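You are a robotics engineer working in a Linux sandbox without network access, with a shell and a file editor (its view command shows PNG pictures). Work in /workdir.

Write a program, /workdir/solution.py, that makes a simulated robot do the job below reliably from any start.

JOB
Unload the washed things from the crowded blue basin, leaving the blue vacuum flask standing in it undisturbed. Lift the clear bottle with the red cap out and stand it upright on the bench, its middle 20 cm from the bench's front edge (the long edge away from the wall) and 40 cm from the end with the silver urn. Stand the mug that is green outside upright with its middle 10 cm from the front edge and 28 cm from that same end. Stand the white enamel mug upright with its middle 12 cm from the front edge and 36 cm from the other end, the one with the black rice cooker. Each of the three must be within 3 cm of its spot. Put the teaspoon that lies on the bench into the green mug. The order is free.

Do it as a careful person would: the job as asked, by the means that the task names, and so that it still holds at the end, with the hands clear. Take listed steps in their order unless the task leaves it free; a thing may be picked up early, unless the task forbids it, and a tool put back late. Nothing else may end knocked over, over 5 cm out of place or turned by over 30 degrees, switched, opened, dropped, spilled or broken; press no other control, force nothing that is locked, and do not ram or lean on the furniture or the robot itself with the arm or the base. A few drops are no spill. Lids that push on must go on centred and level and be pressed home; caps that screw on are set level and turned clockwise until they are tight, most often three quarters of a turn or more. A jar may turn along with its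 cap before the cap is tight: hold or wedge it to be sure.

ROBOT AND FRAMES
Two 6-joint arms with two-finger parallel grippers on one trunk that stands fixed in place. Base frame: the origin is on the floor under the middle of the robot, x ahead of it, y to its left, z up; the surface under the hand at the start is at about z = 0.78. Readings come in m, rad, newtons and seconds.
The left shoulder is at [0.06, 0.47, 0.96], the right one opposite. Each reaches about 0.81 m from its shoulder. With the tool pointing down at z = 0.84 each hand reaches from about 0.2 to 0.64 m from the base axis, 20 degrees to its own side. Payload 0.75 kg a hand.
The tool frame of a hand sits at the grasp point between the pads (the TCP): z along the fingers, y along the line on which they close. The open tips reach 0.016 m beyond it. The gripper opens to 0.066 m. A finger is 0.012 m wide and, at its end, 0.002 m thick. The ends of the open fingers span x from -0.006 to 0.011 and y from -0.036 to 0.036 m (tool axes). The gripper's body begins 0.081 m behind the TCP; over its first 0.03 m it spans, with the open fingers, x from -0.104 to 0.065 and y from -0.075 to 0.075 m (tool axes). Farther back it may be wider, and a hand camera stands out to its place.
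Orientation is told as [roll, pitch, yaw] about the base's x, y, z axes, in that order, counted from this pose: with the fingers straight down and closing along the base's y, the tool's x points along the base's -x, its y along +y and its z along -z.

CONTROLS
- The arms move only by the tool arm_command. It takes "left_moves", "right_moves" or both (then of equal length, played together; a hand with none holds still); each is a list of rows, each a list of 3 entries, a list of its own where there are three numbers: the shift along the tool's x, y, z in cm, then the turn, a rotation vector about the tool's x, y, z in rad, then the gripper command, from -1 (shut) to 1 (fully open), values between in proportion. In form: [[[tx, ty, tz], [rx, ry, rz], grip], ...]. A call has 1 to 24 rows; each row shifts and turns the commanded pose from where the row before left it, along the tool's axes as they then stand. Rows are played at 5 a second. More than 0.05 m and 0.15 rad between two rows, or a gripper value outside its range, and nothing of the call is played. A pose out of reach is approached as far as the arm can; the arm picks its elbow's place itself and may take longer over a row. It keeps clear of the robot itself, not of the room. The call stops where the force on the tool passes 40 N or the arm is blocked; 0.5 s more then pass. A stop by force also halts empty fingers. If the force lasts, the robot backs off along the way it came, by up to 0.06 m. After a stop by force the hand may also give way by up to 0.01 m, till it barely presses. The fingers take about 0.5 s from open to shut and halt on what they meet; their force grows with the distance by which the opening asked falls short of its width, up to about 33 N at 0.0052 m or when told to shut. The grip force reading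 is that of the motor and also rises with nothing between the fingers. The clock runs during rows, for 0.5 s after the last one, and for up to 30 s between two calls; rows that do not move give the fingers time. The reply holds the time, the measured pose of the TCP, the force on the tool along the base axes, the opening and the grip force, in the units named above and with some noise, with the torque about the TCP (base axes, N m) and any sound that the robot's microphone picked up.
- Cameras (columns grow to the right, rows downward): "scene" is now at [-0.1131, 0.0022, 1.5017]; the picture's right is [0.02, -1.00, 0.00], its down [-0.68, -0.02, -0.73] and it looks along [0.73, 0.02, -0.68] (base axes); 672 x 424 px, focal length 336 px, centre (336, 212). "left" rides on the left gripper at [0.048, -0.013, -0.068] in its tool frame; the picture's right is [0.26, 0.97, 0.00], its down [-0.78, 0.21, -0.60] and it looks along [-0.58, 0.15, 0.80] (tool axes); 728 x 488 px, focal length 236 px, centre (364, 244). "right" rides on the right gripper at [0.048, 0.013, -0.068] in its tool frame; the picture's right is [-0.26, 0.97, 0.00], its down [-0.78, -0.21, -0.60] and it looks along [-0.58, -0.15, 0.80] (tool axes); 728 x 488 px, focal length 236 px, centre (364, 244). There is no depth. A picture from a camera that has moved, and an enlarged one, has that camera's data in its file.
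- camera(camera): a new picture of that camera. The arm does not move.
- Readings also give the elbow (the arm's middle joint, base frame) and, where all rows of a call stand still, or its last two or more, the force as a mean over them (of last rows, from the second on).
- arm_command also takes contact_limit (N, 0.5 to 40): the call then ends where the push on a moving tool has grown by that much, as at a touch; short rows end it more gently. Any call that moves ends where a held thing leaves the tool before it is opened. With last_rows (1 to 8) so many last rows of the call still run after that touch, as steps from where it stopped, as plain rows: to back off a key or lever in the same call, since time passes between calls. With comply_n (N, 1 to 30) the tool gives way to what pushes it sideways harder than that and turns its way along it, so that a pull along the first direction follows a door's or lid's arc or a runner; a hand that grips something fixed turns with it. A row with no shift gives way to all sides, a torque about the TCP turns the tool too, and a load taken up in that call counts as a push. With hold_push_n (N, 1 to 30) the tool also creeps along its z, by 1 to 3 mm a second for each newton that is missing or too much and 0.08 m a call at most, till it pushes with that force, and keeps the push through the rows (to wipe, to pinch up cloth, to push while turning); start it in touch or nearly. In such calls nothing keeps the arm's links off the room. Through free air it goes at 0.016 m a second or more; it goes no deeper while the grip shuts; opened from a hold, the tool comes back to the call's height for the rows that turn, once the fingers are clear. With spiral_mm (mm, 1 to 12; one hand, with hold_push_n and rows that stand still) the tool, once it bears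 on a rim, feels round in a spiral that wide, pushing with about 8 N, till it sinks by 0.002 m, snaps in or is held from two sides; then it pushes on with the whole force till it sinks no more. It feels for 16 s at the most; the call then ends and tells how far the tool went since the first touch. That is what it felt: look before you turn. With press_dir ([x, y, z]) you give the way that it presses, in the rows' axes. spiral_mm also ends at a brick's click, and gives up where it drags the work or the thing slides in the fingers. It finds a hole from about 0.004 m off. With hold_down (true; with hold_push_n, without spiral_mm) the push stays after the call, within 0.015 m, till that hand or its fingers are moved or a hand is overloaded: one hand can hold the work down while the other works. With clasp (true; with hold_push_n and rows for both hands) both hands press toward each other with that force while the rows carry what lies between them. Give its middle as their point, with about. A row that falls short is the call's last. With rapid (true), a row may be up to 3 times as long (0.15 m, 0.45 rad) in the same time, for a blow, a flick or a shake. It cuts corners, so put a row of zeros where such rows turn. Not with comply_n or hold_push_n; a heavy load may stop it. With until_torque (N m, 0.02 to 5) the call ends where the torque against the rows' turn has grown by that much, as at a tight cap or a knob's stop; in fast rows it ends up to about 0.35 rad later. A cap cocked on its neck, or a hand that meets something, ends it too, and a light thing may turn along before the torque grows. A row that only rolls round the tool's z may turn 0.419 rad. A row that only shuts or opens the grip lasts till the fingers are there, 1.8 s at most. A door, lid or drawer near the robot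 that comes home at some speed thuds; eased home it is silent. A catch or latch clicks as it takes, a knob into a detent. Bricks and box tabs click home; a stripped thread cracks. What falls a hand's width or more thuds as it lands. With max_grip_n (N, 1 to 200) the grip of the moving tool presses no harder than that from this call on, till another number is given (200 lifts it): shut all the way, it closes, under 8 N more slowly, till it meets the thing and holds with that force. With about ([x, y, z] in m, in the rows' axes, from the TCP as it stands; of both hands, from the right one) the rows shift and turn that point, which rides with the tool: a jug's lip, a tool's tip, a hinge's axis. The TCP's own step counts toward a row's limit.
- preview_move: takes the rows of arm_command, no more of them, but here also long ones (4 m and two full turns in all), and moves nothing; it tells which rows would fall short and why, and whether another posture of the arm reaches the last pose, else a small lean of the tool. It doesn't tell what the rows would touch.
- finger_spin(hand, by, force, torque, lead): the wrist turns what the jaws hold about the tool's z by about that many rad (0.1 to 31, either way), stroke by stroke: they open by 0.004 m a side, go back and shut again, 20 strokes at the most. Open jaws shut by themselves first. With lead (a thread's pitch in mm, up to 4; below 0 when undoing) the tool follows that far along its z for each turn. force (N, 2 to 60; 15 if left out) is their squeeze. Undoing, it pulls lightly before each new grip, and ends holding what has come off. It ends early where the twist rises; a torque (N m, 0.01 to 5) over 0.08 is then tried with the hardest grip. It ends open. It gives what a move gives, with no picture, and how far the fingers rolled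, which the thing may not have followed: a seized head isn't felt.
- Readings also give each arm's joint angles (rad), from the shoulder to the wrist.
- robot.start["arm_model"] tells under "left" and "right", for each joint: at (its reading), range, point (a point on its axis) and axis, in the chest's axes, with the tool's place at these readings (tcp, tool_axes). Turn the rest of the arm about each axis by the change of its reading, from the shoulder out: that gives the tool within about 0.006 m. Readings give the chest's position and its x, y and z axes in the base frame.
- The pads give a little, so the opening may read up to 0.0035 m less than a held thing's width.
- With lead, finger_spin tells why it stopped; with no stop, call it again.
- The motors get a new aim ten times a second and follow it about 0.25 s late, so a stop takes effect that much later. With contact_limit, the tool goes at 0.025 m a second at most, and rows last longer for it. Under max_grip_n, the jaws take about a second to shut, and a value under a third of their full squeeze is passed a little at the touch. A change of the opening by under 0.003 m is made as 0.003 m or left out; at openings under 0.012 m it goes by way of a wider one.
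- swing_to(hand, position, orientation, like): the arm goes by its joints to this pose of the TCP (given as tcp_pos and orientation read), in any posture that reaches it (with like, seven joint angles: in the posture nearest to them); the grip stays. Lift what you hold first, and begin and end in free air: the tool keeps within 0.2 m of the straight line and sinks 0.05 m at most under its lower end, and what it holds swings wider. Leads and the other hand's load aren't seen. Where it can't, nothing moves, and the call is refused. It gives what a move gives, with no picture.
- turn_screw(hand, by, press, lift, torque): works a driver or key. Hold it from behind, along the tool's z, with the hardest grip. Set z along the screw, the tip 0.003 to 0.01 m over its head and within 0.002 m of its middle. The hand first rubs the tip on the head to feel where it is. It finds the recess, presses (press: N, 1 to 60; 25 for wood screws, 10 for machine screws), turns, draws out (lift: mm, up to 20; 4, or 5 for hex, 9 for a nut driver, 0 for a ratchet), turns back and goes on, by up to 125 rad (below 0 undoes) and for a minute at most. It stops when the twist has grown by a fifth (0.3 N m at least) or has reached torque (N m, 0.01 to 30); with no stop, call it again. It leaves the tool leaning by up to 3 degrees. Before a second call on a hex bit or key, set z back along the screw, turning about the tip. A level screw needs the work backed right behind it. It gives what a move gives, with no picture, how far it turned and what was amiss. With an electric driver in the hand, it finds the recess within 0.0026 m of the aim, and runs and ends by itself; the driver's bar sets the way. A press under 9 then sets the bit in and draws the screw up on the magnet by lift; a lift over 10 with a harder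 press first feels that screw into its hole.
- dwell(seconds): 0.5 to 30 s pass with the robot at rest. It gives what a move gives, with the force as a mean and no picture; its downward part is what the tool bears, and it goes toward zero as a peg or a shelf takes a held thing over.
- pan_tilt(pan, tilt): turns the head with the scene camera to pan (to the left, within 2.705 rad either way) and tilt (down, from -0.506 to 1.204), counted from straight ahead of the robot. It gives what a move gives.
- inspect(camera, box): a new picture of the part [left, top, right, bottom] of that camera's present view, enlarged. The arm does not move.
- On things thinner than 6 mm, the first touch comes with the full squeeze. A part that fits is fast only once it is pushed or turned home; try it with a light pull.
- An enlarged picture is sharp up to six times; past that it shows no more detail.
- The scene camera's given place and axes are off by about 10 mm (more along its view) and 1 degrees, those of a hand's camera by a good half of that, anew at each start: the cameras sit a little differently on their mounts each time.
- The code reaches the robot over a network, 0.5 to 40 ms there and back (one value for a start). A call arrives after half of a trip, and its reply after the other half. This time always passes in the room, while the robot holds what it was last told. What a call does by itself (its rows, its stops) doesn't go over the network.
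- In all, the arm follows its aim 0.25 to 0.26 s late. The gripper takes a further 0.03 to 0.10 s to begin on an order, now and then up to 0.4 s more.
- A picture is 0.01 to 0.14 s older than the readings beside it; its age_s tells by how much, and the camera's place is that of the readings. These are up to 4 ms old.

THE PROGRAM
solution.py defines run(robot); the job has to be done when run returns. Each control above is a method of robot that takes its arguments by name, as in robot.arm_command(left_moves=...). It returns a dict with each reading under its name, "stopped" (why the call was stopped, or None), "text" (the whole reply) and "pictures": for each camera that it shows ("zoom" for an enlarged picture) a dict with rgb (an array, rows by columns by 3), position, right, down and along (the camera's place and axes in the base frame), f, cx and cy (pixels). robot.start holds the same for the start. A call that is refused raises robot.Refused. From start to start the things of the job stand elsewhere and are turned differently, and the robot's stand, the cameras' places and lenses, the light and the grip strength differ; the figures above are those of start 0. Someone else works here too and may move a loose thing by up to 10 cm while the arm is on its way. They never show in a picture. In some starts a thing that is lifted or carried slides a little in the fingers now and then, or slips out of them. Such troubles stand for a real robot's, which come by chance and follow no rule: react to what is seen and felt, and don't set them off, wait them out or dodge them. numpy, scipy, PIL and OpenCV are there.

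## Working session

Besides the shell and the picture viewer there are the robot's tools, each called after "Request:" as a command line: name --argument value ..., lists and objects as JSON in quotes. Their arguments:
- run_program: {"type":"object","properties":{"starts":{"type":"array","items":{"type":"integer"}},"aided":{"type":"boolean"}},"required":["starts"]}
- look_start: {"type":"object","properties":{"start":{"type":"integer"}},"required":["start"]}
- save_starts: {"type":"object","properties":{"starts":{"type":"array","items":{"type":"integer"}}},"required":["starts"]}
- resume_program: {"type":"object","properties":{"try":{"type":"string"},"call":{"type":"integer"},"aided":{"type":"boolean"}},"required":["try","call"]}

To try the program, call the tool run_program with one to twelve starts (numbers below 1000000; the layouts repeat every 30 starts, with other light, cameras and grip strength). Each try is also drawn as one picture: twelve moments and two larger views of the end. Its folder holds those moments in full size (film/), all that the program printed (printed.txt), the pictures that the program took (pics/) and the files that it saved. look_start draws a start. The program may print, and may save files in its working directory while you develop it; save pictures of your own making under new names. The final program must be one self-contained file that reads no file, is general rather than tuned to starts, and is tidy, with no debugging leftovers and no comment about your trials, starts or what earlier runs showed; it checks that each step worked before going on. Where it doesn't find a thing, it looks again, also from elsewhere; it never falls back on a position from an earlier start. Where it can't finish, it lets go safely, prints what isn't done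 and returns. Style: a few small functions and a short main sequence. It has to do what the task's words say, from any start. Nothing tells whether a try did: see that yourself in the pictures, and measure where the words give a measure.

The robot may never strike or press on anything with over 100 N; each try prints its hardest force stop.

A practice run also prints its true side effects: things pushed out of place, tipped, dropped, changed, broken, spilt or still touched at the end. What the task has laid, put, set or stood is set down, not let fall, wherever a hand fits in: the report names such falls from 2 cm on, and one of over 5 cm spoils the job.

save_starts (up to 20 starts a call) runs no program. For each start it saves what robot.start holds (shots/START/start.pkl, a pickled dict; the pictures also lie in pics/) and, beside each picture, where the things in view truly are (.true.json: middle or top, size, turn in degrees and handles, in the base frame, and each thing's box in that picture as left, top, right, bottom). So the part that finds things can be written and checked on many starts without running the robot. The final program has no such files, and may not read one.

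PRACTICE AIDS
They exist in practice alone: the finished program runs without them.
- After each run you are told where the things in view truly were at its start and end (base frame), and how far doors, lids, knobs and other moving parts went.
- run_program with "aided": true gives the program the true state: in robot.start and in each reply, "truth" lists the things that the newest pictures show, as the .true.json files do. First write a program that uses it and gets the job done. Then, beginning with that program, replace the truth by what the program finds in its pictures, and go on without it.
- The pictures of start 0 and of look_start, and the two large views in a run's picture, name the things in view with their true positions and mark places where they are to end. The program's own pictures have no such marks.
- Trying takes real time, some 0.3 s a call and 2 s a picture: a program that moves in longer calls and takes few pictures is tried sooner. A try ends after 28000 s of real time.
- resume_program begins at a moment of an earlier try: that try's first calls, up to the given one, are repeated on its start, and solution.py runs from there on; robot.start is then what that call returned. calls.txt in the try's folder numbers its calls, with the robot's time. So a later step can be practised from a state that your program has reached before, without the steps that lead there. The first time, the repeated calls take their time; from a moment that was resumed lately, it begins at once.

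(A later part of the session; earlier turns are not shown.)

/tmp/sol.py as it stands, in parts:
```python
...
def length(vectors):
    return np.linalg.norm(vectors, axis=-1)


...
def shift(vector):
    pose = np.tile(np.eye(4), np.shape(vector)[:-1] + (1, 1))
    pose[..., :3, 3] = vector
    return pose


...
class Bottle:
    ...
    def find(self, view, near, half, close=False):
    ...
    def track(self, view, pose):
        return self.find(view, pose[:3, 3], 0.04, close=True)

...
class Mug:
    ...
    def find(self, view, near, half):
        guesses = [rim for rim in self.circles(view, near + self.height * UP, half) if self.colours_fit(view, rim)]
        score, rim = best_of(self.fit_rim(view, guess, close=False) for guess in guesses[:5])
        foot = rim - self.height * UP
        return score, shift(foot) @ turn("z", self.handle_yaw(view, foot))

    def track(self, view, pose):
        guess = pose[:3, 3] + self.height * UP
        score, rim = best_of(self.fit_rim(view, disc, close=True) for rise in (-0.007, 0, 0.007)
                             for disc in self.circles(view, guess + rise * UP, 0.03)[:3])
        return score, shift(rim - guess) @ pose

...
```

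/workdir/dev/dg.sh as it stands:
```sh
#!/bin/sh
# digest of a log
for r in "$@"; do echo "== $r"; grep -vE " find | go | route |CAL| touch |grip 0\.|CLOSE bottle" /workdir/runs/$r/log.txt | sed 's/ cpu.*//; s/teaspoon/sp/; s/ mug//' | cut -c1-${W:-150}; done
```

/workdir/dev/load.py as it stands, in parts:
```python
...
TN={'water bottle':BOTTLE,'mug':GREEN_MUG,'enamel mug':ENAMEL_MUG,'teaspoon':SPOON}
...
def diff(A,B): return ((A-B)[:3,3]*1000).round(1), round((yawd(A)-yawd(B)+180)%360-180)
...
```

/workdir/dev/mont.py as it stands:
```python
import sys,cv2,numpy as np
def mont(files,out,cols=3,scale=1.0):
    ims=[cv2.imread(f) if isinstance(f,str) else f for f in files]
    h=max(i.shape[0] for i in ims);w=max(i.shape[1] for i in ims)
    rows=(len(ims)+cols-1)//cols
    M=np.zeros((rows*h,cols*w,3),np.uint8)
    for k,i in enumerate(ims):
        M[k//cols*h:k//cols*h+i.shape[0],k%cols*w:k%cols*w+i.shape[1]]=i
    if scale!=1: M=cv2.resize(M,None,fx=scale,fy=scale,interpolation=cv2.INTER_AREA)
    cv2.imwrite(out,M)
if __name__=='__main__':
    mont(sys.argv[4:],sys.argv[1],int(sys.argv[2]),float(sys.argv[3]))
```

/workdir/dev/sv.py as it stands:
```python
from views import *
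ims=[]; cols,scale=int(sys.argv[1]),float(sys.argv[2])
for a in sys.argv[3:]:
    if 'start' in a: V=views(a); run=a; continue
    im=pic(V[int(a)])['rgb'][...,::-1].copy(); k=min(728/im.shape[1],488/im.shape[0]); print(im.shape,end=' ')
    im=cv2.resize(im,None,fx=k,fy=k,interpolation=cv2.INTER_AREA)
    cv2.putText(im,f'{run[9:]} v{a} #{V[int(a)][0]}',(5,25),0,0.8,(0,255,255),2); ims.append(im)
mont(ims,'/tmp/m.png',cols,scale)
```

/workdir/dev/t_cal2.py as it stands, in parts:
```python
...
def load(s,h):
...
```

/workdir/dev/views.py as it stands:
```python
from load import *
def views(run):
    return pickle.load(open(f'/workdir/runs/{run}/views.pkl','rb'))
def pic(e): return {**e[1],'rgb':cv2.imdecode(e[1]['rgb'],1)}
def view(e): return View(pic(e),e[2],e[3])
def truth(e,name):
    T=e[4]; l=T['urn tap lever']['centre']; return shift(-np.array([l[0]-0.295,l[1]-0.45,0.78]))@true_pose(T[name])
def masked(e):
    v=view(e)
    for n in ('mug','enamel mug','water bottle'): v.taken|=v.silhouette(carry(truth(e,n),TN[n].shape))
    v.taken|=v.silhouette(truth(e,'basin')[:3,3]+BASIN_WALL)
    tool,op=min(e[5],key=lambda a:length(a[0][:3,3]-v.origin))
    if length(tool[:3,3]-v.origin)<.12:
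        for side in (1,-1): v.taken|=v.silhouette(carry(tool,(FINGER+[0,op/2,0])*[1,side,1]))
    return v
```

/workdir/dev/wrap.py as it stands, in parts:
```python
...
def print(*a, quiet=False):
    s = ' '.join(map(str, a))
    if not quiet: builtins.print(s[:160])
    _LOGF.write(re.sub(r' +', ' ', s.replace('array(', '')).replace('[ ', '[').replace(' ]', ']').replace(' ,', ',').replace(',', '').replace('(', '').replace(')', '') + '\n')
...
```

```bash
cd /workdir; sed -n '/^#180 /,/^#204/p' runs/031_start136/log.txt | cut -c1-220; cd dev; python sv.py 3 0.6 031_start136 61 65 69 70 84 109
```

```text
#180 grip 0 0.0054 [0.4 -1.4 3.6]
#181 go [0.191 0.073 0.1] err [-0.4 0.4 -10.1 1. 0.4 -0.5] op 0.0051
#183 go [0.191 0.073 0.115] err [2. 0.1 4.5 -0.4 -0.4 -0.] op 0.0051
#183 route M 1.06 gap 0.017 strain 0.00 top 0.32 cpu 1.4
#186 go [0.086 0.34 0.129] err [-1.2 -0.2 1.3 -0.6 0.1 0.7] op 0.0049
#187 go [0.086 0.34 0.101] err [2.3 -0.1 1.1 0.3 -0. -0.3] op 0.0049
#193 touch True [0.09 0.34 0.092] [-2.4 -1.3 9.7]
#193 steps ['99.6/4' '97.6/5' '95.5/5' '93.5/4' '92.7/7' '92.5/10']
#193 PUT green mug
#194 grip 0.036 0.036 [-0.8 2.7 -0.4]
#195 go [0.087 0.34 0.132] err [-2.5 1.3 -7.5 0.6 0.6 -0.3] op 0.036
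#196 go [0.063 0.344 0.169] err [-0.2 0.6 1.3 0.1 0.2 0.1] op 0.036
#196 route M 0.42 gap 0.054 strain 0.00 top 0.49 cpu 1.1
#200 v58 find bottle 0.92 [0.203 0.242 0.] 0 true [0.202 0.242 0.] 180.0 0
#200 v58 find green mug 1.0 [0.111 0.383 -0.] -56 true [0.108 0.384 0.] -56.0 0
#200 v59 find enamel mug 0.75 [0.149 -0.051 0.] 84 true [0.145 -0.051 0.004] 90.0 0
#200 v58 find teaspoon 0.84 [0.089 0.527 0.] -44 true [0.089 0.527 0.] -47.0 0
#200 v60 find teaspoon 0.49 [0.14 -0.462 0.] 8 true [0.089 0.527 0.] -47.0 0
#200 MOVE green mug left cost 0.001 grip [-0.035 -0.012 0.089] z[0. -0. -1.] y[-0.92 -0.38 0.] place [0.098 0.379 0.] -75 cpu 1.8
#200 grip 0.036 0.036 [2.3 -2.0 -7.9]
#200 route M 0.54 gap 0.055 strain 0.00 top 0.50 cpu 1.1
#202 go [0.082 0.406 0.174] err [1.5 -0.8 -1.1 0.2 -0.6 -0.4] op 0.036
#203 v61 CLOSE green mug 0.26 [0.132 0.378 -0.011] -56 true [0.108 0.384 0.] -56.0 0
#203 go [0.082 0.406 0.174] err [1.5 -0.8 -1.1 0.2 -0.6 -0.4] op 0.036
the left hand does not see the green mug where it was
#203 route M 0.54 gap 0.054 strain 0.00 top 0.49 cpu 1.1
#208 v62 find bottle 0.91 [0.203 0.241 0.] 0 true [0.202 0.242 0.] 180.0 0
#208 v62 find green mug 0.99 [0.111 0.383 -0.] -56 true [0.108 0.384 0.] -56.0 0
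#208 v63 find enamel mug 0.75 [0.149 -0.051 0.] 84 true [0.145 -0.051 0.004] 90.0 0
#208 v62 find teaspoon 0.84 [0.089 0.527 0.] -44 true [0.089 0.527 0.] -47.0 0
#208 v64 find teaspoon 0.5 [0.138 -0.462 0.] 9 true [0.089 0.527 0.] -47.0 0
#208 MOVE green mug left cost 0.001 grip [-0.033 -0.016 0.089] z[0. -0. -1.] y[0.92 0.38 0.] place [0.098 0.379 0.] -75 cpu 1.7
#208 grip 0.036 0.036 [10.0 4.5 9.3]
#208 route M 0.53 gap 0.053 strain 0.00 top 0.50 cpu 1.1
#210 go [0.079 0.402 0.174] err [-0.1 0.2 -0.5 0.9 -0.8 -0.2] op 0.036
#211 v65 CLOSE green mug 0.35 [0.05 0.337 0.01] -56 true [0.108 0.384 0.] -56.0 0
#211 go [0.079 0.402 0.174] err [-0.1 0.2 -0.5 0.9 -0.8 -0.2] op 0.036
the left hand does not see the green mug where it was
#211 route M 0.53 gap 0.054 strain 0.00 top 0.49 cpu 1.1
#216 v66 find bottle 0.91 [0.203 0.241 0.] 0 true [0.202 0.242 0.] 180.0 0
#216 v66 find green mug 1.0 [0.111 0.383 -0.] -56 true [0.108 0.384 0.] -56.0 0
#216 v67 find enamel mug 0.75 [0.149 -0.051 0.] 84 true [0.145 -0.051 0.004] 90.0 0
#216 v66 find teaspoon 0.84 [0.089 0.527 0.] -44 true [0.089 0.527 0.] -47.0 0
#216 v68 find teaspoon 0.48 [0.138 -0.462 0.] 9 true [0.089 0.527 0.] -47.0 0
#216 MOVE green mug left cost 0.001 grip [-0.016 -0.033 0.089] z[0. -0. -1.] y[-0.38 -0.92 0.] place [0.098 0.379 0.] -75 cpu 1.7
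#216 grip 0.036 0.036 [10.0 0.7 9.0]
#216 route M 0.55 gap 0.053 strain 0.00 top 0.50 cpu 1.0
#218 go [0.074 0.379 0.174] err [0.5 -1.3 -0.1 0.7 -1.1 -0.2] op 0.036
#219 v69 CLOSE green mug 0.92 [0.106 0.382 -0.002] -56 true [0.108 0.384 0.] -56.0 0
#220 go [0.069 0.377 0.127] err [1.4 -1.2 -0.4 -0.1 -0.1 0.1] op 0.036
#221 v70 CLOSE green mug 0.47 [0.081 0.31 0.016] -56 true [0.108 0.384 0.] -56.0 0
#222 go [0.074 0.379 0.174] err [-0.8 1.5 -4.8 0.3 1.1 0.2] op 0.036
the left hand does not see the green mug where it was
#222 route M 0.55 gap 0.054 strain 0.00 top 0.49 cpu 1.1
#227 v71 find bottle 0.91 [0.203 0.241 0.] 0 true [0.202 0.242 0.] 180.0 0
#227 v71 find green mug 0.99 [0.111 0.383 -0.] -56 true [0.108 0.384 0.] -56.0 0
#227 v72 find enamel mug 0.75 [0.149 -0.051 0.] 84 true [0.145 -0.051 0.004] 90.0 0
#227 v71 find teaspoon 0.84 [0.089 0.527 0.] -44 true [0.089 0.527 0.] -47.0 0
#227 v73 find teaspoon 0.49 [0.139 -0.462 0.] 8 true [0.089 0.527 0.] -47.0 0
#227 MOVE enamel mug right cost 0.021 grip [0.034 0.023 0.074] z[-0. 0. -1.] y[-0.87 -0.5 0.] place [0.116 -0.283 0.] -60 cpu 0.8
#228 grip 0.036 0.0355 [6.4 2.1 3.0]
#228 route M 0.83 gap 0.028 strain 0.00 top 0.50 cpu 1.1
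#230 go [0.126 -0.014 0.163] err [1.3 1.2 -4.9 -0.9 -0.6 -0.2] op 0.0355
#231 v74 CLOSE enamel mug 0.89 [0.147 -0.05 0.004] 84 true [0.145 -0.051 0.004] 90.0 0
#232 go [0.128 -0.013 0.118] err [-0.5 -0. 0.3 0.2 0.2 0.1] op 0.0355
#233 v75 CLOSE enamel mug 0.79 [0.147 -0.049 0.003] 84 true [0.145 -0.051 0.004] 90.0 0
#234 go [0.128 -0.013 0.077] err [-0.4 0.2 -0.2 -0.5 -0.2 -0.1] op 0.0355
#235 grip 0 0.0037 [6.3 5.4 8.9]
#237 go [0.127 -0.013 0.101] err [0.7 1.2 0.6 0.1 0.2 0.1] op 0.0037
#237 route M 0.95 gap 0.017 strain 0.00 top 0.30 cpu 1.4
#240 go [0.153 -0.301 0.114] err [-0.4 -0.2 0.2 -0.4 -0.2 0.2] op 0.0037
#241 go [0.153 -0.301 0.086] err [0.9 -0.3 0.2 0.2 -0.2 -0.3] op 0.0037
#249 touch True [0.154 -0.302 0.073] [2.8 -0.3 8.3]
#249 steps ['84.0/4' '82.3/6' '80.2/5' '77.5/5' '76.4/5' '73.9/4' '73.5/7' '73.1/8']
#249 PUT enamel mug
#250 grip 0.036 0.0359 [-6.0 -1.9 3.1]
#251 go [0.153 -0.302 0.11] err [-0.4 0.5 -4.2 0.1 0.9 0.1] op 0.0359
#252 go [0.153 -0.302 0.155] err [-0.3 -1.6 0.1 -0.5 -0.2 -0.3] op 0.0359
#252 route M 0.62 gap 0.059 strain 0.00 top 0.49 cpu 1.1
#256 v76 find bottle 0.91 [0.203 0.242 0.] 0 true [0.202 0.242 0.] 180.0 0
#256 v76 find green mug 0.99 [0.111 0.383 -0.] -56 true [0.108 0.384 0.] -56.0 0
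#256 v78 find enamel mug 0.85 [0.115 -0.285 0.] -56 true [0.115 -0.283 0.] -53.0 0
#256 v76 find teaspoon 0.85 [0.089 0.527 0.] -44 true [0.089 0.527 0.] -47.0 0
#256 v78 find teaspoon 0.48 [0.18 -0.46 0.] 172 true [0.089 0.527 0.] -47.0 0
#256 MOVE green mug left cost 0.001 grip [-0.012 0.035 0.089] z[-0. -0. -1.] y[0.26 -0.97 0.] place [0.098 0.379 0.] -75 cpu 1.7
#256 grip 0.036 0.036 [8.9 4.1 10.8]
#256 route M 0.62 gap 0.055 strain 0.00 top 0.50 cpu 1.1
#258 go [0.133 0.413 0.174] err [-0.1 -0.2 -2.8 0.5 0.2 0.] op 0.036
#259 v79 CLOSE green mug 0.36 [0.076 0.45 -0.004] -56 true [0.108 0.384 0.] -56.0 0
#259 go [0.133 0.413 0.174] err [-0.1 -0.2 -2.8 0.5 0.2 0.] op 0.036
the left hand does not see the green mug where it was
#259 route M 0.63 gap 0.054 strain 0.00 top 0.49 cpu 1.1
#264 v80 find bottle 0.91 [0.203 0.241 0.] 0 true [0.202 0.242 0.] 180.0 0
#264 v80 find green mug 1.0 [0.111 0.383 -0.] -56 true [0.108 0.384 0.] -56.0 0
#264 v82 find enamel mug 0.85 [0.115 -0.285 0.] -56 true [0.115 -0.283 0.] -53.0 0
#264 v80 find teaspoon 0.84 [0.089 0.527 0.] -44 true [0.089 0.527 0.] -47.0 0
#264 v82 find teaspoon 0.48 [0.138 -0.462 0.] 9 true [0.089 0.527 0.] -47.0 0
#264 MOVE green mug left cost 0.001 grip [-0.035 0.012 0.089] z[-0. -0. -1.] y[0.92 -0.38 0.] place [0.098 0.379 0.] -75 cpu 1.7
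#264 grip 0.036 0.036 [10.4 0.9 11.3]
#264 route M 0.56 gap 0.054 strain 0.00 top 0.50 cpu 1.1
#266 go [0.101 0.419 0.174] err [1.8 -0. -2.1 1.5 -0.4 0.1] op 0.036
#267 v83 CLOSE green mug 0.74 [0.106 0.381 -0.002] -56 true [0.108 0.384 0.] -56.0 0
#268 go [0.096 0.417 0.127] err [0.7 -1.3 1.1 -0.3 -0.1 0.3] op 0.036
#269 v84 CLOSE green mug 0.39 [0.046 0.397 0.007] -56 true [0.108 0.384 0.] -56.0 0
#270 go [0.101 0.419 0.174] err [-1.3 1.5 -6.5 0.5 0.7 -0.2] op 0.036
the left hand does not see the green mug where it was
#270 route M 0.56 gap 0.054 strain 0.00 top 0.49 cpu 1.1
#275 v85 find bottle 0.91 [0.203 0.241 0.] 0 true [0.202 0.242 0.] 180.0 0
#275 v85 find green mug 1.0 [0.111 0.383 -0.] -56 true [0.108 0.384 0.] -56.0 0
#275 v87 find enamel mug 0.85 [0.115 -0.285 0.] -56 true [0.115 -0.283 0.] -53.0 0
#275 v85 find teaspoon 0.85 [0.089 0.527 0.] -44 true [0.089 0.527 0.] -47.0 0
#275 v87 find teaspoon 0.49 [0.139 -0.462 0.] 9 true [0.089 0.527 0.] -47.0 0
#275 MOVE green mug left cost 0.002 grip [0.024 -0.028 0.089] z[0. 0. -1.] y[0.71 -0.71 0.] place [0.095 0.378 0.] -60 cpu 1.7
#275 grip 0.036 0.036 [10.1 2.4 10.0]
#275 route M 0.62 gap 0.056 strain 0.00 top 0.50 cpu 1.1
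#277 go [0.101 0.348 0.174] err [1.3 1. -1.6 1. -0.4 0.2] op 0.036
#278 v88 CLOSE green mug 0.85 [0.105 0.382 -0.002] -56 true [0.108 0.384 0.] -56.0 0
#279 go [0.096 0.346 0.127] err [-0.3 -1. 0.2 -0.4 -0.1 0.2] op 0.036
#280 v89 CLOSE green mug 0.5 [0.033 0.35 -0.006] -56 true [0.108 0.384 0.] -56.0 0
#281 go [0.101 0.348 0.174] err [0.2 0.8 -6.7 0.5 0.9 -0.2] op 0.036
the left hand does not see the green mug where it was
#281 route M 0.63 gap 0.054 strain 0.00 top 0.49 cpu 1.2
#286 v90 find bottle 0.91 [0.203 0.241 0.] 0 true [0.202 0.242 0.] 180.0 0
#286 v90 find green mug 0.99 [0.111 0.383 -0.] -56 true [0.108 0.384 0.] -56.0 0
#286 v92 find enamel mug 0.85 [0.115 -0.285 0.] -56 true [0.115 -0.283 0.] -53.0 0
#286 v90 find teaspoon 0.84 [0.089 0.527 0.] -44 true [0.089 0.527 0.] -47.0 0
#286 v92 find teaspoon 0.48 [0.18 -0.46 0.] 172 true [0.089 0.527 0.] -47.0 0
#286 MOVE green mug left cost 0.002 grip [-0.012 0.035 0.089] z[-0. -0. -1.] y[-0.38 0.92 0.] place [0.095 0.378 0.] -60 cpu 2.1
#286 grip 0.036 0.036 [10.0 1.1 11.7]
#286 route M 0.62 gap 0.056 strain 0.00 top 0.50 cpu 1.1
#287 go [0.134 0.413 0.174] err [0.2 2.4 -2.9 0.7 0.5 0.] op 0.036
#288 v93 CLOSE green mug 0.89 [0.107 0.381 -0.002] -56 true [0.108 0.384 0.] -56.0 0
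#289 go [0.13 0.41 0.127] err [1.7 -1.1 1.4 -0.3 -0.3 0.] op 0.036
#290 v94 CLOSE green mug 0.33 [0.077 0.308 -0.005] -56 true [0.108 0.384 0.] -56.0 0
#291 go [0.134 0.413 0.174] err [-1.9 0.8 -7.9 0.5 0.8 0.] op 0.036
the left hand does not see the green mug where it was
#291 route M 0.63 gap 0.054 strain 0.00 top 0.49 cpu 1.0
#295 v95 find bottle 0.92 [0.203 0.241 0.] 0 true [0.202 0.242 0.] 180.0 0
#295 v95 find green mug 1.0 [0.111 0.383 -0.] -56 true [0.108 0.384 0.] -56.0 0
#295 v97 find enamel mug 0.86 [0.115 -0.285 0.] -56 true [0.115 -0.283 0.] -53.0 0
#295 v95 find teaspoon 0.85 [0.089 0.527 0.] -44 true [0.089 0.527 0.] -47.0 0
#295 v97 find teaspoon 0.49 [0.181 -0.461 0.] 171 true [0.089 0.527 0.] -47.0 0
#295 MOVE green mug left cost 0.001 grip [-0.016 -0.033 0.089] z[0. -0. -1.] y[0.5 0.87 0.] place [0.098 0.379 0.] -75 cpu 1.7
#295 grip 0.036 0.036 [10.5 -0.1 9.7]
#295 route M 0.55 gap 0.055 strain 0.00 top 0.50 cpu 1.0
#296 go [0.074 0.378 0.174] err [1.4 1.2 -0.5 0.7 -0.5 -0.1] op 0.036
#297 v98 CLOSE green mug 0.92 [0.107 0.381 -0.001] -56 true [0.108 0.384 0.] -56.0 0
#298 go [0.07 0.375 0.128] err [0.3 -1.8 0.8 -0.2 0.1 0.3] op 0.036
#299 v99 CLOSE green mug 0.4 [0.081 0.311 -0.006] -56 true [0.108 0.384 0.] -56.0 0
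#300 go [0.074 0.378 0.174] err [-0.6 1.5 -5.9 0.4 0.5 0.] op 0.036
the left hand does not see the green mug where it was
#300 route M 0.55 gap 0.054 strain 0.00 top 0.49 cpu 1.1
#304 v100 find bottle 0.91 [0.203 0.241 0.] 0 true [0.202 0.242 0.] 180.0 0
#304 v100 find green mug 1.0 [0.111 0.384 -0.] -56 true [0.108 0.384 0.] -56.0 0
#304 v102 find enamel mug 0.85 [0.115 -0.285 0.] -56 true [0.115 -0.283 0.] -53.0 0
#304 v100 find teaspoon 0.84 [0.089 0.527 0.] -44 true [0.089 0.527 0.] -47.0 0
#304 v102 find teaspoon 0.49 [0.139 -0.462 0.] 9 true [0.089 0.527 0.] -47.0 0
#304 MOVE green mug left cost 0.001 grip [-0.035 0.012 0.089] z[-0. -0. -1.] y[-0.97 0.26 0.] place [0.098 0.379 0.] -75 cpu 1.7
#304 grip 0.036 0.036 [9.0 5.3 11.4]
#304 route M 0.56 gap 0.056 strain 0.00 top 0.50 cpu 1.1
#305 go [0.101 0.419 0.174] err [-1.1 1.1 -3.4 0.5 0.6 -0.9] op 0.036
#306 v103 CLOSE green mug 0.9 [0.108 0.381 -0.001] -56 true [0.108 0.384 0.] -56.0 0
#307 go [0.098 0.417 0.128] err [1.3 -1.6 1.2 -0.3 -0.2 0.1] op 0.036
#308 v104 CLOSE green mug 0.31 [0.148 0.443 0.004] -56 true [0.108 0.384 0.] -56.0 0
#309 go [0.101 0.419 0.174] err [-1.5 1.2 -6.6 0.4 0.5 0.3] op 0.036
the left hand does not see the green mug where it was
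#309 route M 0.56 gap 0.054 strain 0.00 top 0.49 cpu 1.2
#313 v105 find bottle 0.91 [0.203 0.241 0.] 0 true [0.202 0.242 0.] 180.0 0
#313 v105 find green mug 0.96 [0.111 0.383 -0.] -56 true [0.108 0.384 0.] -56.0 0
#313 v107 find enamel mug 0.85 [0.115 -0.285 0.] -56 true [0.115 -0.283 0.] -53.0 0
#313 v105 find teaspoon 0.84 [0.089 0.527 0.] -44 true [0.089 0.527 0.] -47.0 0
#313 v107 find teaspoon 0.5 [0.182 -0.461 0.] 171 true [0.089 0.527 0.] -47.0 0
#313 MOVE green mug left cost 0.002 grip [0.016 0.033 0.089] z[-0. 0. -1.] y[-0.5 -0.87 0.] place [0.098 0.379 0.] -75 cpu 1.7
#313 grip 0.036 0.036 [9.6 1.0 11.5]
#313 route M 0.67 gap 0.055 strain 0.00 top 0.50 cpu 1.1
#315 go [0.148 0.389 0.174] err [0.1 0.3 -1.8 0.7 -0.3 -0.5] op 0.036
#316 v108 CLOSE green mug 0.92 [0.106 0.382 -0.001] -56 true [0.108 0.384 0.] -56.0 0
#319 go [0.143 0.387 0.128] err [-1.1 -0.8 -2.8 -0.1 0.4 -0.] op 0.036
#320 v109 CLOSE green mug 0.82 [0.106 0.382 -0.001] -56 true [0.108 0.384 0.] -56.0 0
#322 go [0.143 0.387 0.088] err [-0.3 -0.2 0.2 0.1 -0.4 -0.2] op 0.036
#323 grip 0 0.0041 [-2.4 0.5 4.0]
#325 go [0.142 0.386 0.112] err [1.5 -1.1 2.1 -0.1 -0.5 0.5] op 0.0039
#325 route M 0.76 gap 0.049 strain 0.00 top 0.14 cpu 1.6
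#326 go [0.134 0.372 0.129] err [-1.2 0.9 2.2 -0.4 0.2 0.1] op 0.0039
#328 go [0.134 0.372 0.101] err [-0.2 -1.2 0.8 0.1 -0.3 -0.2] op 0.0039
#337 touch True [0.135 0.37 0.087] [7.9 -4.6 10.2]
#337 steps ['99.6/5' '98.1/4' '95.9/4' '94.0/4' '91.8/3' '89.8/4' '88.3/6' '87.9/7' '87.5/10']
#337 PUT green mug
#338 grip 0.036 0.036 [-2.6 0.2 -0.4]
#339 go [0.135 0.37 0.127] err [-3.4 0.8 -10.1 0.7 1.6 0.1] op 0.036
#340 go [0.134 0.37 0.172] err [0.6 1.5 0.5 -0.1 0. 0.1] op 0.036
#340 route M 0.65 gap 0.054 strain 0.00 top 0.49 cpu 1.1
#345 v110 find bottle 0.91 [0.203 0.241 0.] 0 true [0.202 0.242 0.] 180.0 0
#345 v110 find green mug 0.99 [0.104 0.38 -0.] -80 true [0.102 0.381 0.] -79.0 0
#345 v112 find enamel mug 0.85 [0.115 -0.285 0.] -56 true [0.115 -0.283 0.] -53.0 0
#345 v110 find teaspoon 0.85 [0.089 0.527 0.] -44 true [0.089 0.527 0.] -47.0 0
#345 v112 find teaspoon 0.48 [0.138 -0.462 0.] 9 true [0.089 0.527 0.] -47.0 0
#345 MOVE teaspoon left cost 0.022 grip [-0.047 -0. 0.017] z[0.12 0. -0.99] y[0. -1. 0.] place [0.118 0.391 0.08] -140 cpu 0.6
#346 grip 0.03 0.0299 [8.2 -0.3 9.8]
#346 route M 0.41 gap 0.032 strain 0.00 top 0.50 cpu 1.2
#348 go [0.048 0.566 0.106] err [1.3 2.9 0.7 0.9 -0.2 -0.2] op 0.0299
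#349 v113 CLOSE teaspoon 0.9 [0.088 0.526 0.] -45 true [0.089 0.527 0.] -47.0 0
#350 go [0.051 0.563 0.056] err [0.1 -1.1 -0.5 -0.1 -0.1 0.4] op 0.0299
#351 v114 CLOSE teaspoon 1.05 [0.088 0.526 0.] -45 true [0.089 0.527 0.] -47.0 0
#352 go [0.054 0.56 0.025] err [0.1 0. 0. -0.1 0. -0.] op 0.0299
#357 touch True [0.055 0.559 0.016] [2.9 2.0 16.0]
#357 steps ['22.5/7' '20.8/7' '18.5/7' '16.9/8' '16.0/16']
#360 go [0.055 0.559 0.017] err [-0.7 1.5 -0.7 -0.3 0.1 0.2] op 0.0299
#361 grip 0 0.0075 [12.2 -0.3 0.3]
#362 go [0.052 0.564 0.051] err [-1.1 -0.4 -2.7 -0. 0.6 -0.1] op 0.0075
#362 route M 0.57 gap 0.033 strain 0.00 top 0.27 cpu 1.1
#364 go [0.114 0.388 0.25] err [-3. -0.7 2.6 -0.6 -0.4 -0.1] op 0.0075
#366 go [0.114 0.388 0.13] err [0.7 1. -1.6 0.1 0.1 -0.] op 0.0075
#366 PUT teaspoon
#367 grip 0.03 0.0304 [-0.5 -2.4 5.9]
#368 go [0.091 0.368 0.146] err [-2.1 0.4 -4.9 0.5 0.6 0.1] op 0.0304
#369 go [0.058 0.341 0.167] err [-0.6 0.4 -0.3 -0.3 0. 0.2] op 0.0304
#369 route M 0.60 gap 0.054 strain 0.00 top 0.49 cpu 1.2
#374 v116 find bottle 0.91 [0.203 0.241 0.] 0 true [0.202 0.242 0.] 180.0 0
#374 v116 find green mug 0.99 [0.104 0.38 -0.] -80 true [0.102 0.381 0.] -79.0 0
#374 v118 find enamel mug 0.85 [0.115 -0.285 0.] -56 true [0.115 -0.283 0.] -53.0 0
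#374 stands_in True
#374 END cpu 128 t 755
(488, 728, 3) (488, 728, 3) (488, 728, 3) (488, 728, 3) (488, 728, 3) (488, 728, 3) 
```

View /tmp/m.png

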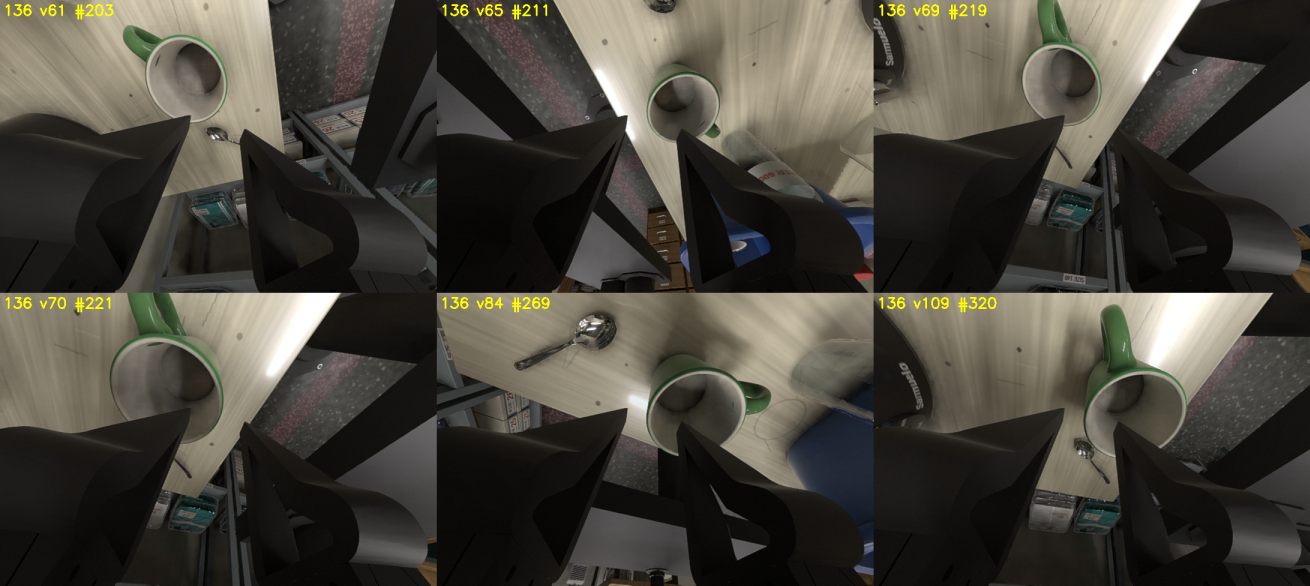

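```bash
cd /workdir/dev; cat t_det.py; cat load.py | head -40; ls -la ../runs/*/views.pkl | awk '{print $5, $9}' | sed 's/..\/runs\///; s/\/views.pkl//' | tr '\n' ' '
```

```text
from views import *
import collections
which=sys.argv[1]; R=collections.defaultdict(list); NM={t.name:(k,t) for k,t in TN.items()}
for run in sys.argv[2:]:
    run=run.rstrip('/').split('/')[-1]; V=views(run); F=pickle.load(open(f'/workdir/runs/{run}/finds.pkl','rb')); seen=set()
    for kind,i,name,near,half in F:
        k,t=NM[name]
        if which not in name or kind=='close' or k not in V[i][4]: continue
        T=truth(V[i],k); key=(kind,name,tuple(np.ravel(near).round(3)),tuple(tuple(np.round(V[i][4][n]['centre'],2)) for n in TN if n in V[i][4]))
        if key in seen and kind=='find': continue
        seen.add(key); v=masked(V[i]); t0=time.time()
        sc,P=t.find(v,near,half) if kind=='find' else t.track(v,near)
        c=near if kind=='find' else near[:3,3]; there=np.abs(T[:2,3]-c[:2]).max()<(half-.01 if half else .02) and V[i][4][k]['tilt']<30
        d,y=diff(P,T); ok=length(d[:2])<12 and (t is not SPOON or abs(y)<20)
        R[name,kind,'hit' if ok and there else 'edge' if ok else 'MISS' if there else 'false'].append((round(sc,2),run[2:3]+'s'+run[9:],i,d,y,time.time()-t0))
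for k,L in sorted(R.items()):
    L.sort(key=lambda x:x[0]*(1 if k[2]=='hit' else -1)); D=np.array([x[3] for x in L]); Y=np.abs([x[4] for x in L])
    print(*k,len(L),'med',np.median([x[0] for x in L]).round(2),[x[:3] for x in L[:4]],*(('d',D.mean(0).round(1),D.std(0).round(1),'yaw',Y.max(),L[Y.argmax()][1:3],'t %.2f'%np.mean([x[5] for x in L])) if k[2]=='hit' else ()))
import glob,pickle,time,json,sys
_src=''.join(open(f).read() for f in sorted(glob.glob('/workdir/src/*.py')))
open('/tmp/sol.py','w').write(_src)
exec(compile(_src,'/tmp/sol.py','exec'))
from mont import mont
np.set_printoptions(precision=3,suppress=True,linewidth=200,legacy='1.25')
TN={'water bottle':BOTTLE,'mug':GREEN_MUG,'enamel mug':ENAMEL_MUG,'teaspoon':SPOON}
def true_pose(t):
    c=np.array(t['centre']); a=np.radians(t['yaw']); c[2]=t['foot_top_z'][0]
    if 'mug' in t['name']: c=c-np.array([np.cos(a),np.sin(a),0])*(t['size'][0]-t['size'][1])/2
    return shift(c)@turn('z',a)
def yawd(T): return np.degrees(np.arctan2(T[1,0],T[0,0]))
def diff(A,B): return ((A-B)[:3,3]*1000).round(1), round((yawd(A)-yawd(B)+180)%360-180)
def tool_of(r,h):
    T=shift(r[h+'_tcp_pos']); T[:3,:3]=Rotation.from_euler('xyz',r[h+'_orientation']).as_matrix()@np.diag([-1.,1,-1]); return T
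24563622 008_start0 24895579 008_start14 23457328 009_start0 28374189 009_start3 24250449 009_start5 26680446 009_start7 24070859 011_start0 27866150 016_start2 30108376 016_start7 37203270 017_start61 24915192 017_start63 29579344 017_start64 31422379 017_start67 30917674 017_start68 28343794 017_start70 24577022 017_start75 29345340 017_start76 24708864 017_start77 28898039 017_start83 27881662 017_start86 1298934 018_start61 1247049 018_start70 1238167 018_start83 1274206 018_start86 7663444 019_start61 6954118 019_start70 6194334 019_start86 32399659 022_start87 33616168 023_start62 31770397 023_start66 32562166 023_start71 30949758 023_start72 26372922 023_start73 35957100 023_start78 31754355 023_start79 30605985 023_start80 34031351 023_start81 32784586 023_start82 38739112 023_start84 30283756 024_start74 27817529 025_start105 27938676 025_start60 30636336 025_start69 29182682 025_start78 31798137 025_start81 39737958 025_start84 29504914 025_start85 28069974 025_start88 27100270 025_start89 31704594 025_start93 29171175 026_start65 29676601 026_start92 34467758 027_start92 11487621 029_start65 10430574 030_start129 9724081 031_start121 13312006 031_start122 11434624 031_start123 13307525 031_start128 9762072 031_start130 13724211 031_start133 9586165 031_start135 18030665 031_start136 13676676 031_start137 11740267 031_start142 12516523 031_start147 10644948 031_start148 
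```

```bash
cd /workdir/dev; cat > mk_mug.py <<'E'
from views import *
out=[]; NM={t.name:(k,t) for k,t in TN.items()}
for p in sorted(glob.glob('/workdir/runs/0[23]*/finds.pkl')):
    run=p.split('/')[-2]
    try: V=views(run); F=pickle.load(open(p,'rb'))
    except Exception as e: continue
    seen=set()
    for kind,i,name,near,half in F:
        k,t=NM[name]
        if 'mug' not in name or kind=='close' or k not in V[i][4]: continue
        key=(kind,name,tuple(np.ravel(near).round(3)),tuple(tuple(np.round(V[i][4][n]['centre'],2)) for n in ('mug','enamel mug','water bottle') if n in V[i][4]), V[i][4].get('teaspoon',{}).get('tilt',0)>30)
        if key in seen and kind=='find': continue
        seen.add(key); e=V[i]
        if len(e[1]['rgb'])>160000: e=(e[0],{**e[1],'rgb':cv2.imencode('.jpg',cv2.imdecode(e[1]['rgb'],1),[cv2.IMWRITE_JPEG_QUALITY,97,cv2.IMWRITE_JPEG_SAMPLING_FACTOR,cv2.IMWRITE_JPEG_SAMPLING_FACTOR_444])[1]},*e[2:]); V[i]=e
        out.append((run,i,kind,name,near,half,e))
pickle.dump(out,open('/tmp/mugs.pkl','wb')); print(len(out),sum(o[2]=='track' for o in out))
E
python mk_mug.py; ls -la /tmp/mugs.pkl
cat > t_mug.py <<'E'
from views import *
import collections
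NM={t.name:(k,t) for k,t in TN.items()}
D=pickle.load(open('/tmp/mugs.pkl','rb'))
def test(kinds,jit=0):
    R=collections.defaultdict(list); rs=np.random.default_rng(0)
    for run,i,kind,name,near,half,e in D:
        if kind not in kinds: continue
        k,t=NM[name]; T=truth(e,k); v=view(e); t0=time.time()
        if kind=='track': near=shift(np.append(rs.uniform(-jit,jit,2),0))@near
        sc,P=t.find(v,near,half) if kind=='find' else t.track(v,near)
        c=near if kind=='find' else near[:3,3]; there=np.abs(T[:2,3]-c[:2]).max()<(half-.01 if half else .025) and e[4][k]['tilt']<30
        d,y=diff(P,T); ok=length(d[:2])<12
        R[name,kind,'hit' if ok and there else 'edge' if ok else 'MISS' if there else 'false'].append((round(sc,2),run[1:3]+'s'+run[9:],i,d,y,time.time()-t0))
    for k,L in sorted(R.items()):
        L.sort(key=lambda x:x[0]*(1 if k[2]=='hit' else -1)); E=np.array([x[3] for x in L])
        print(*k,len(L),'med',np.median([x[0] for x in L]).round(2),[x[:3] for x in L[:4]],*(('d',E.mean(0).round(1),E.std(0).round(1),'t %.2f'%np.mean([x[5] for x in L])) if k[2]=='hit' else ()))
if __name__=='__main__': test(sys.argv[1].split(','),float(sys.argv[2]))
E
(python t_mug.py track 0 > /tmp/a.txt &) ; python t_mug.py find 0; sleep 5; cat /tmp/a.txt
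```

```text
1469 190
-rw-r--r-- 1 agent agent 109632068 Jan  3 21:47 /tmp/mugs.pkl
enamel mug find MISS 1 med 0.12 [(0.12, '25s84', 81)]
enamel mug find edge 93 med 0.79 [(1.0, '31s121', 50), (1.0, '31s121', 55), (0.99, '25s60', 18), (0.99, '25s60', 50)]
enamel mug find false 333 med 0.26 [(0.38, '25s89', 16), (0.36, '23s62', 53), (0.36, '23s73', 16), (0.36, '31s133', 48)]
enamel mug find hit 212 med 0.82 [(0.62, '31s148', 54), (0.65, '23s71', 54), (0.65, '31s122', 17), (0.65, '31s135', 17)] d [ 2.3  0.1 -2.4] [1.7 0.6 2. ] t 0.09
green mug find MISS 1 med 0.0 [(0, '31s122', 59)]
green mug find edge 39 med 0.94 [(1.0, '23s62', 59), (1.0, '23s71', 53), (1.0, '23s73', 48), (1.0, '24s74', 48)]
green mug find false 387 med 0.0 [(0.39, '25s85', 48), (0.33, '23s82', 16), (0.33, '25s89', 16), (0.32, '25s85', 16)]
green mug find hit 213 med 0.96 [(0.43, '31s122', 17), (0.56, '23s62', 17), (0.57, '23s82', 17), (0.57, '25s88', 17)] d [ 3.6 -0.1 -1.7] [2.2 0.9 2. ] t 0.07
enamel mug track edge 2 med 0.81 [(0.9, '31s142', 62), (0.72, '24s74', 57)]
enamel mug track hit 86 med 0.85 [(0.64, '23s84', 67), (0.67, '25s84', 79), (0.75, '23s84', 66), (0.78, '25s93', 72)] d [-0.6  1.7  2.7] [2.1 1.5 2.5] t 0.14
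green mug track MISS 9 med 0.36 [(0.47, '31s136', 70), (0.47, '31s136', 89), (0.4, '31s136', 84), (0.38, '31s136', 99)]
green mug track edge 3 med 0.83 [(1.0, '31s123', 56), (0.83, '23s80', 52), (0.71, '23s72', 57)]
green mug track hit 90 med 0.93 [(0.72, '31s136', 83), (0.81, '25s60', 52), (0.81, '31s142', 57), (0.82, '23s84', 62)] d [ 0.4 -1.8  1.7] [1.1 1.7 1.2] t 0.13
```

```bash
cd /workdir; W=130 dev/dg.sh 031_start122 | grep -v steps | head -50; grep -E "v(17|59) find" runs/031_start122/log.txt; cd dev; python sv.py 3 0.6 031_start122 17 59 025_start84 81
```

```text
== 031_start122
#4 grip 0 0.0 [4.3 -1.2 -1.7]
#10 grip 0 0.0 [8.7 -3.5 6.7]
#116 MOVE sp left cost 0.051 grip [0.008 -0.002 0.017] z[-0.12 0.24 -0.96] y[0. -0.97 -0.24] place [0.085 0.53 0.] -135
#119 v51 CLOSE sp 0.85 [0.063 0.241 0.] 180 true [0.058 0.24 0.] 180.0 0
#122 v52 CLOSE sp 0.81 [0.063 0.242 0.] 180 true [0.058 0.24 0.] 180.0 0
#132 grip 0 0.0043 [8.1 -6.5 -0.5]
#144 PUT sp
#173 MOVE bottle left cost 0.015 grip [-0.001 0.001 0.204] z[0.63 -0.53 -0.57] y[0.64 0.77 0.] place [0.2 0.25 0.] 30
#183 grip 0 0.029 [-4.2 4.7 3.0]
#195 PUT bottle
#203 MOVE green left cost 0.053 grip [0.022 -0.033 0.089] z[0.35 0.51 -0.78] y[-0.59 0.77 0.24] place [0.093 0.377 0.] -45
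#208 v69 CLOSE green 1.0 [0.214 0.074 0.006] -92 true [0.213 0.076 0.004] -90.0 0
#210 v70 CLOSE green 0.93 [0.214 0.074 0.006] -92 true [0.213 0.076 0.004] -90.0 0
#212 grip 0 0.0067 [3.2 -3.6 3.8]
#223 PUT green
#230 MOVE enamel right cost 0.021 grip [0.036 0.022 0.074] z[-0.16 0.03 -0.99] y[-0.86 -0.5 0.12] place [0.116 -0.283 0.] -60
#234 v74 CLOSE enamel 0.9 [0.119 -0.069 0.009] 84 true [0.118 -0.071 0.004] 90.0 0
#238 v75 CLOSE enamel 0.83 [0.118 -0.068 0.008] 84 true [0.118 -0.071 0.004] 90.0 0
#241 grip 0 0.0043 [4.1 4.7 7.0]
#251 PUT enamel
#258 MOVE sp left cost 0.024 grip [-0.047 -0. 0.017] z[0.12 0. -0.99] y[0. -1. 0.] place [0.099 0.389 0.08] -122
#263 v79 CLOSE sp 0.99 [0.083 0.522 0.] -135 true [0.084 0.525 0.] -135.0 0
#265 v80 CLOSE sp 1.11 [0.083 0.522 0.] -135 true [0.084 0.525 0.] -135.0 0
#276 grip 0 0.0074 [11.9 0.4 0.4]
 #278 arm_command ['stopped in row 9 left hand: the held thing left the tool; the commanded pose is now the measured one'] [0.243 
the left arm stopped in row 9 left hand: the held thing left the tool; the commanded pose is now the measured one
the sp did not get to its place
#286 MOVE sp left cost 0.025 grip [-0.044 0. 0.017] z[0.24 0. -0.97] y[0. 1. 0.] place [0.093 0.379 0.082] -122
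#290 v84 CLOSE sp 0.91 [0.104 0.538 0.] -146 true [0.107 0.539 -0.003] -146.0 13
#293 v85 CLOSE sp 0.82 [0.104 0.538 0.] -146 true [0.107 0.539 -0.003] -146.0 13
#304 grip 0 0.007 [5.1 0.4 -0.2]
#310 PUT sp
#318 stands_in True
#318 END
#29 v17 find bottle 0.94 [0.118 0.084 0.] 0 true [0.113 0.085 0.004] 180.0 0
#29 v17 find green mug 0.42 [0.22 0.074 0.] -92 true [0.213 0.076 0.004] -90.0 0
#29 v17 find enamel mug 0.74 [0.122 -0.071 0.] 84 true [0.118 -0.071 0.004] 90.0 0
(424, 672, 3) (488, 728, 3) (424, 672, 3) 
```

View /tmp/m.png

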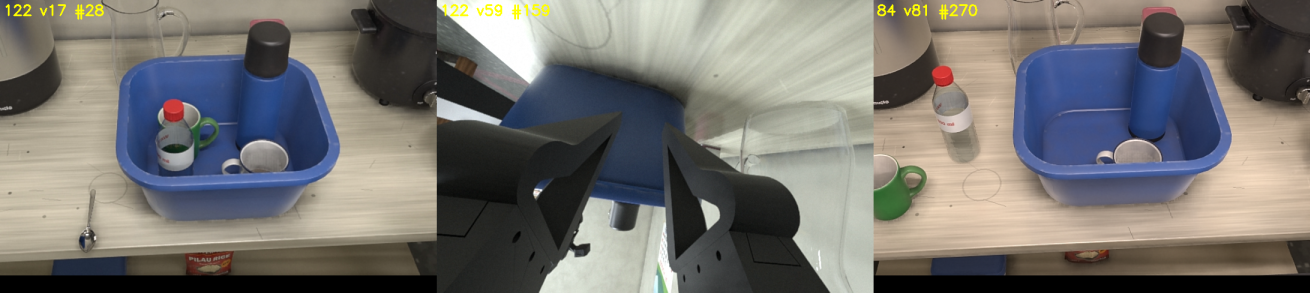

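```bash
cd /workdir; sed -n '/^#29 /,/^#173/p' runs/031_start122/log.txt | grep -E "green|route" | awk '/route/{n++; next} {print n" routes; "$0; n=0}' | cut -c1-140; cd dev; python sv.py 3 0.6 031_start122 19 20 56 57 58 60
```

```text
 routes; #29 v16 find green mug 0.46 [0.222 0.075 0.] -92 true [0.213 0.076 0.004] -90.0 0
0 routes; #29 v17 find green mug 0.42 [0.22 0.074 0.] -92 true [0.213 0.076 0.004] -90.0 0
2 routes; #33 v20 find green mug 0.57 [0.217 0.062 0.] -72 true [0.213 0.076 0.004] -90.0 0
12 routes; #71 v31 find green mug 0.46 [0.222 0.075 0.] -92 true [0.213 0.076 0.004] -90.0 0
0 routes; #71 v32 find green mug 0.44 [0.22 0.074 0.] -92 true [0.213 0.076 0.004] -90.0 0
2 routes; #75 v35 find green mug 0.54 [0.217 0.062 0.] -72 true [0.213 0.076 0.004] -90.0 0
12 routes; #111 v46 find green mug 0.46 [0.222 0.075 0.] -92 true [0.213 0.076 0.004] -90.0 0
0 routes; #111 v47 find green mug 0.44 [0.22 0.074 0.] -92 true [0.213 0.076 0.004] -90.0 0
2 routes; #115 v50 find green mug 0.69 [0.216 0.066 0.] -40 true [0.213 0.076 0.004] -90.0 0
4 routes; #151 v53 find green mug 0.46 [0.222 0.075 0.] -92 true [0.213 0.076 0.004] -90.0 0
0 routes; #151 v54 find green mug 0.42 [0.22 0.074 0.] -92 true [0.213 0.076 0.004] -90.0 0
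2 routes; #155 v57 find green mug 0.47 [0.216 0.073 0.] -36 true [0.213 0.076 0.004] -90.0 0
5 routes; #170 v62 find green mug 0.83 [0.21 0.075 0.007] -36 true [0.213 0.076 0.004] -90.0 0
(488, 728, 3) (488, 728, 3) (488, 728, 3) (488, 728, 3) (488, 728, 3) (488, 728, 3) 
```

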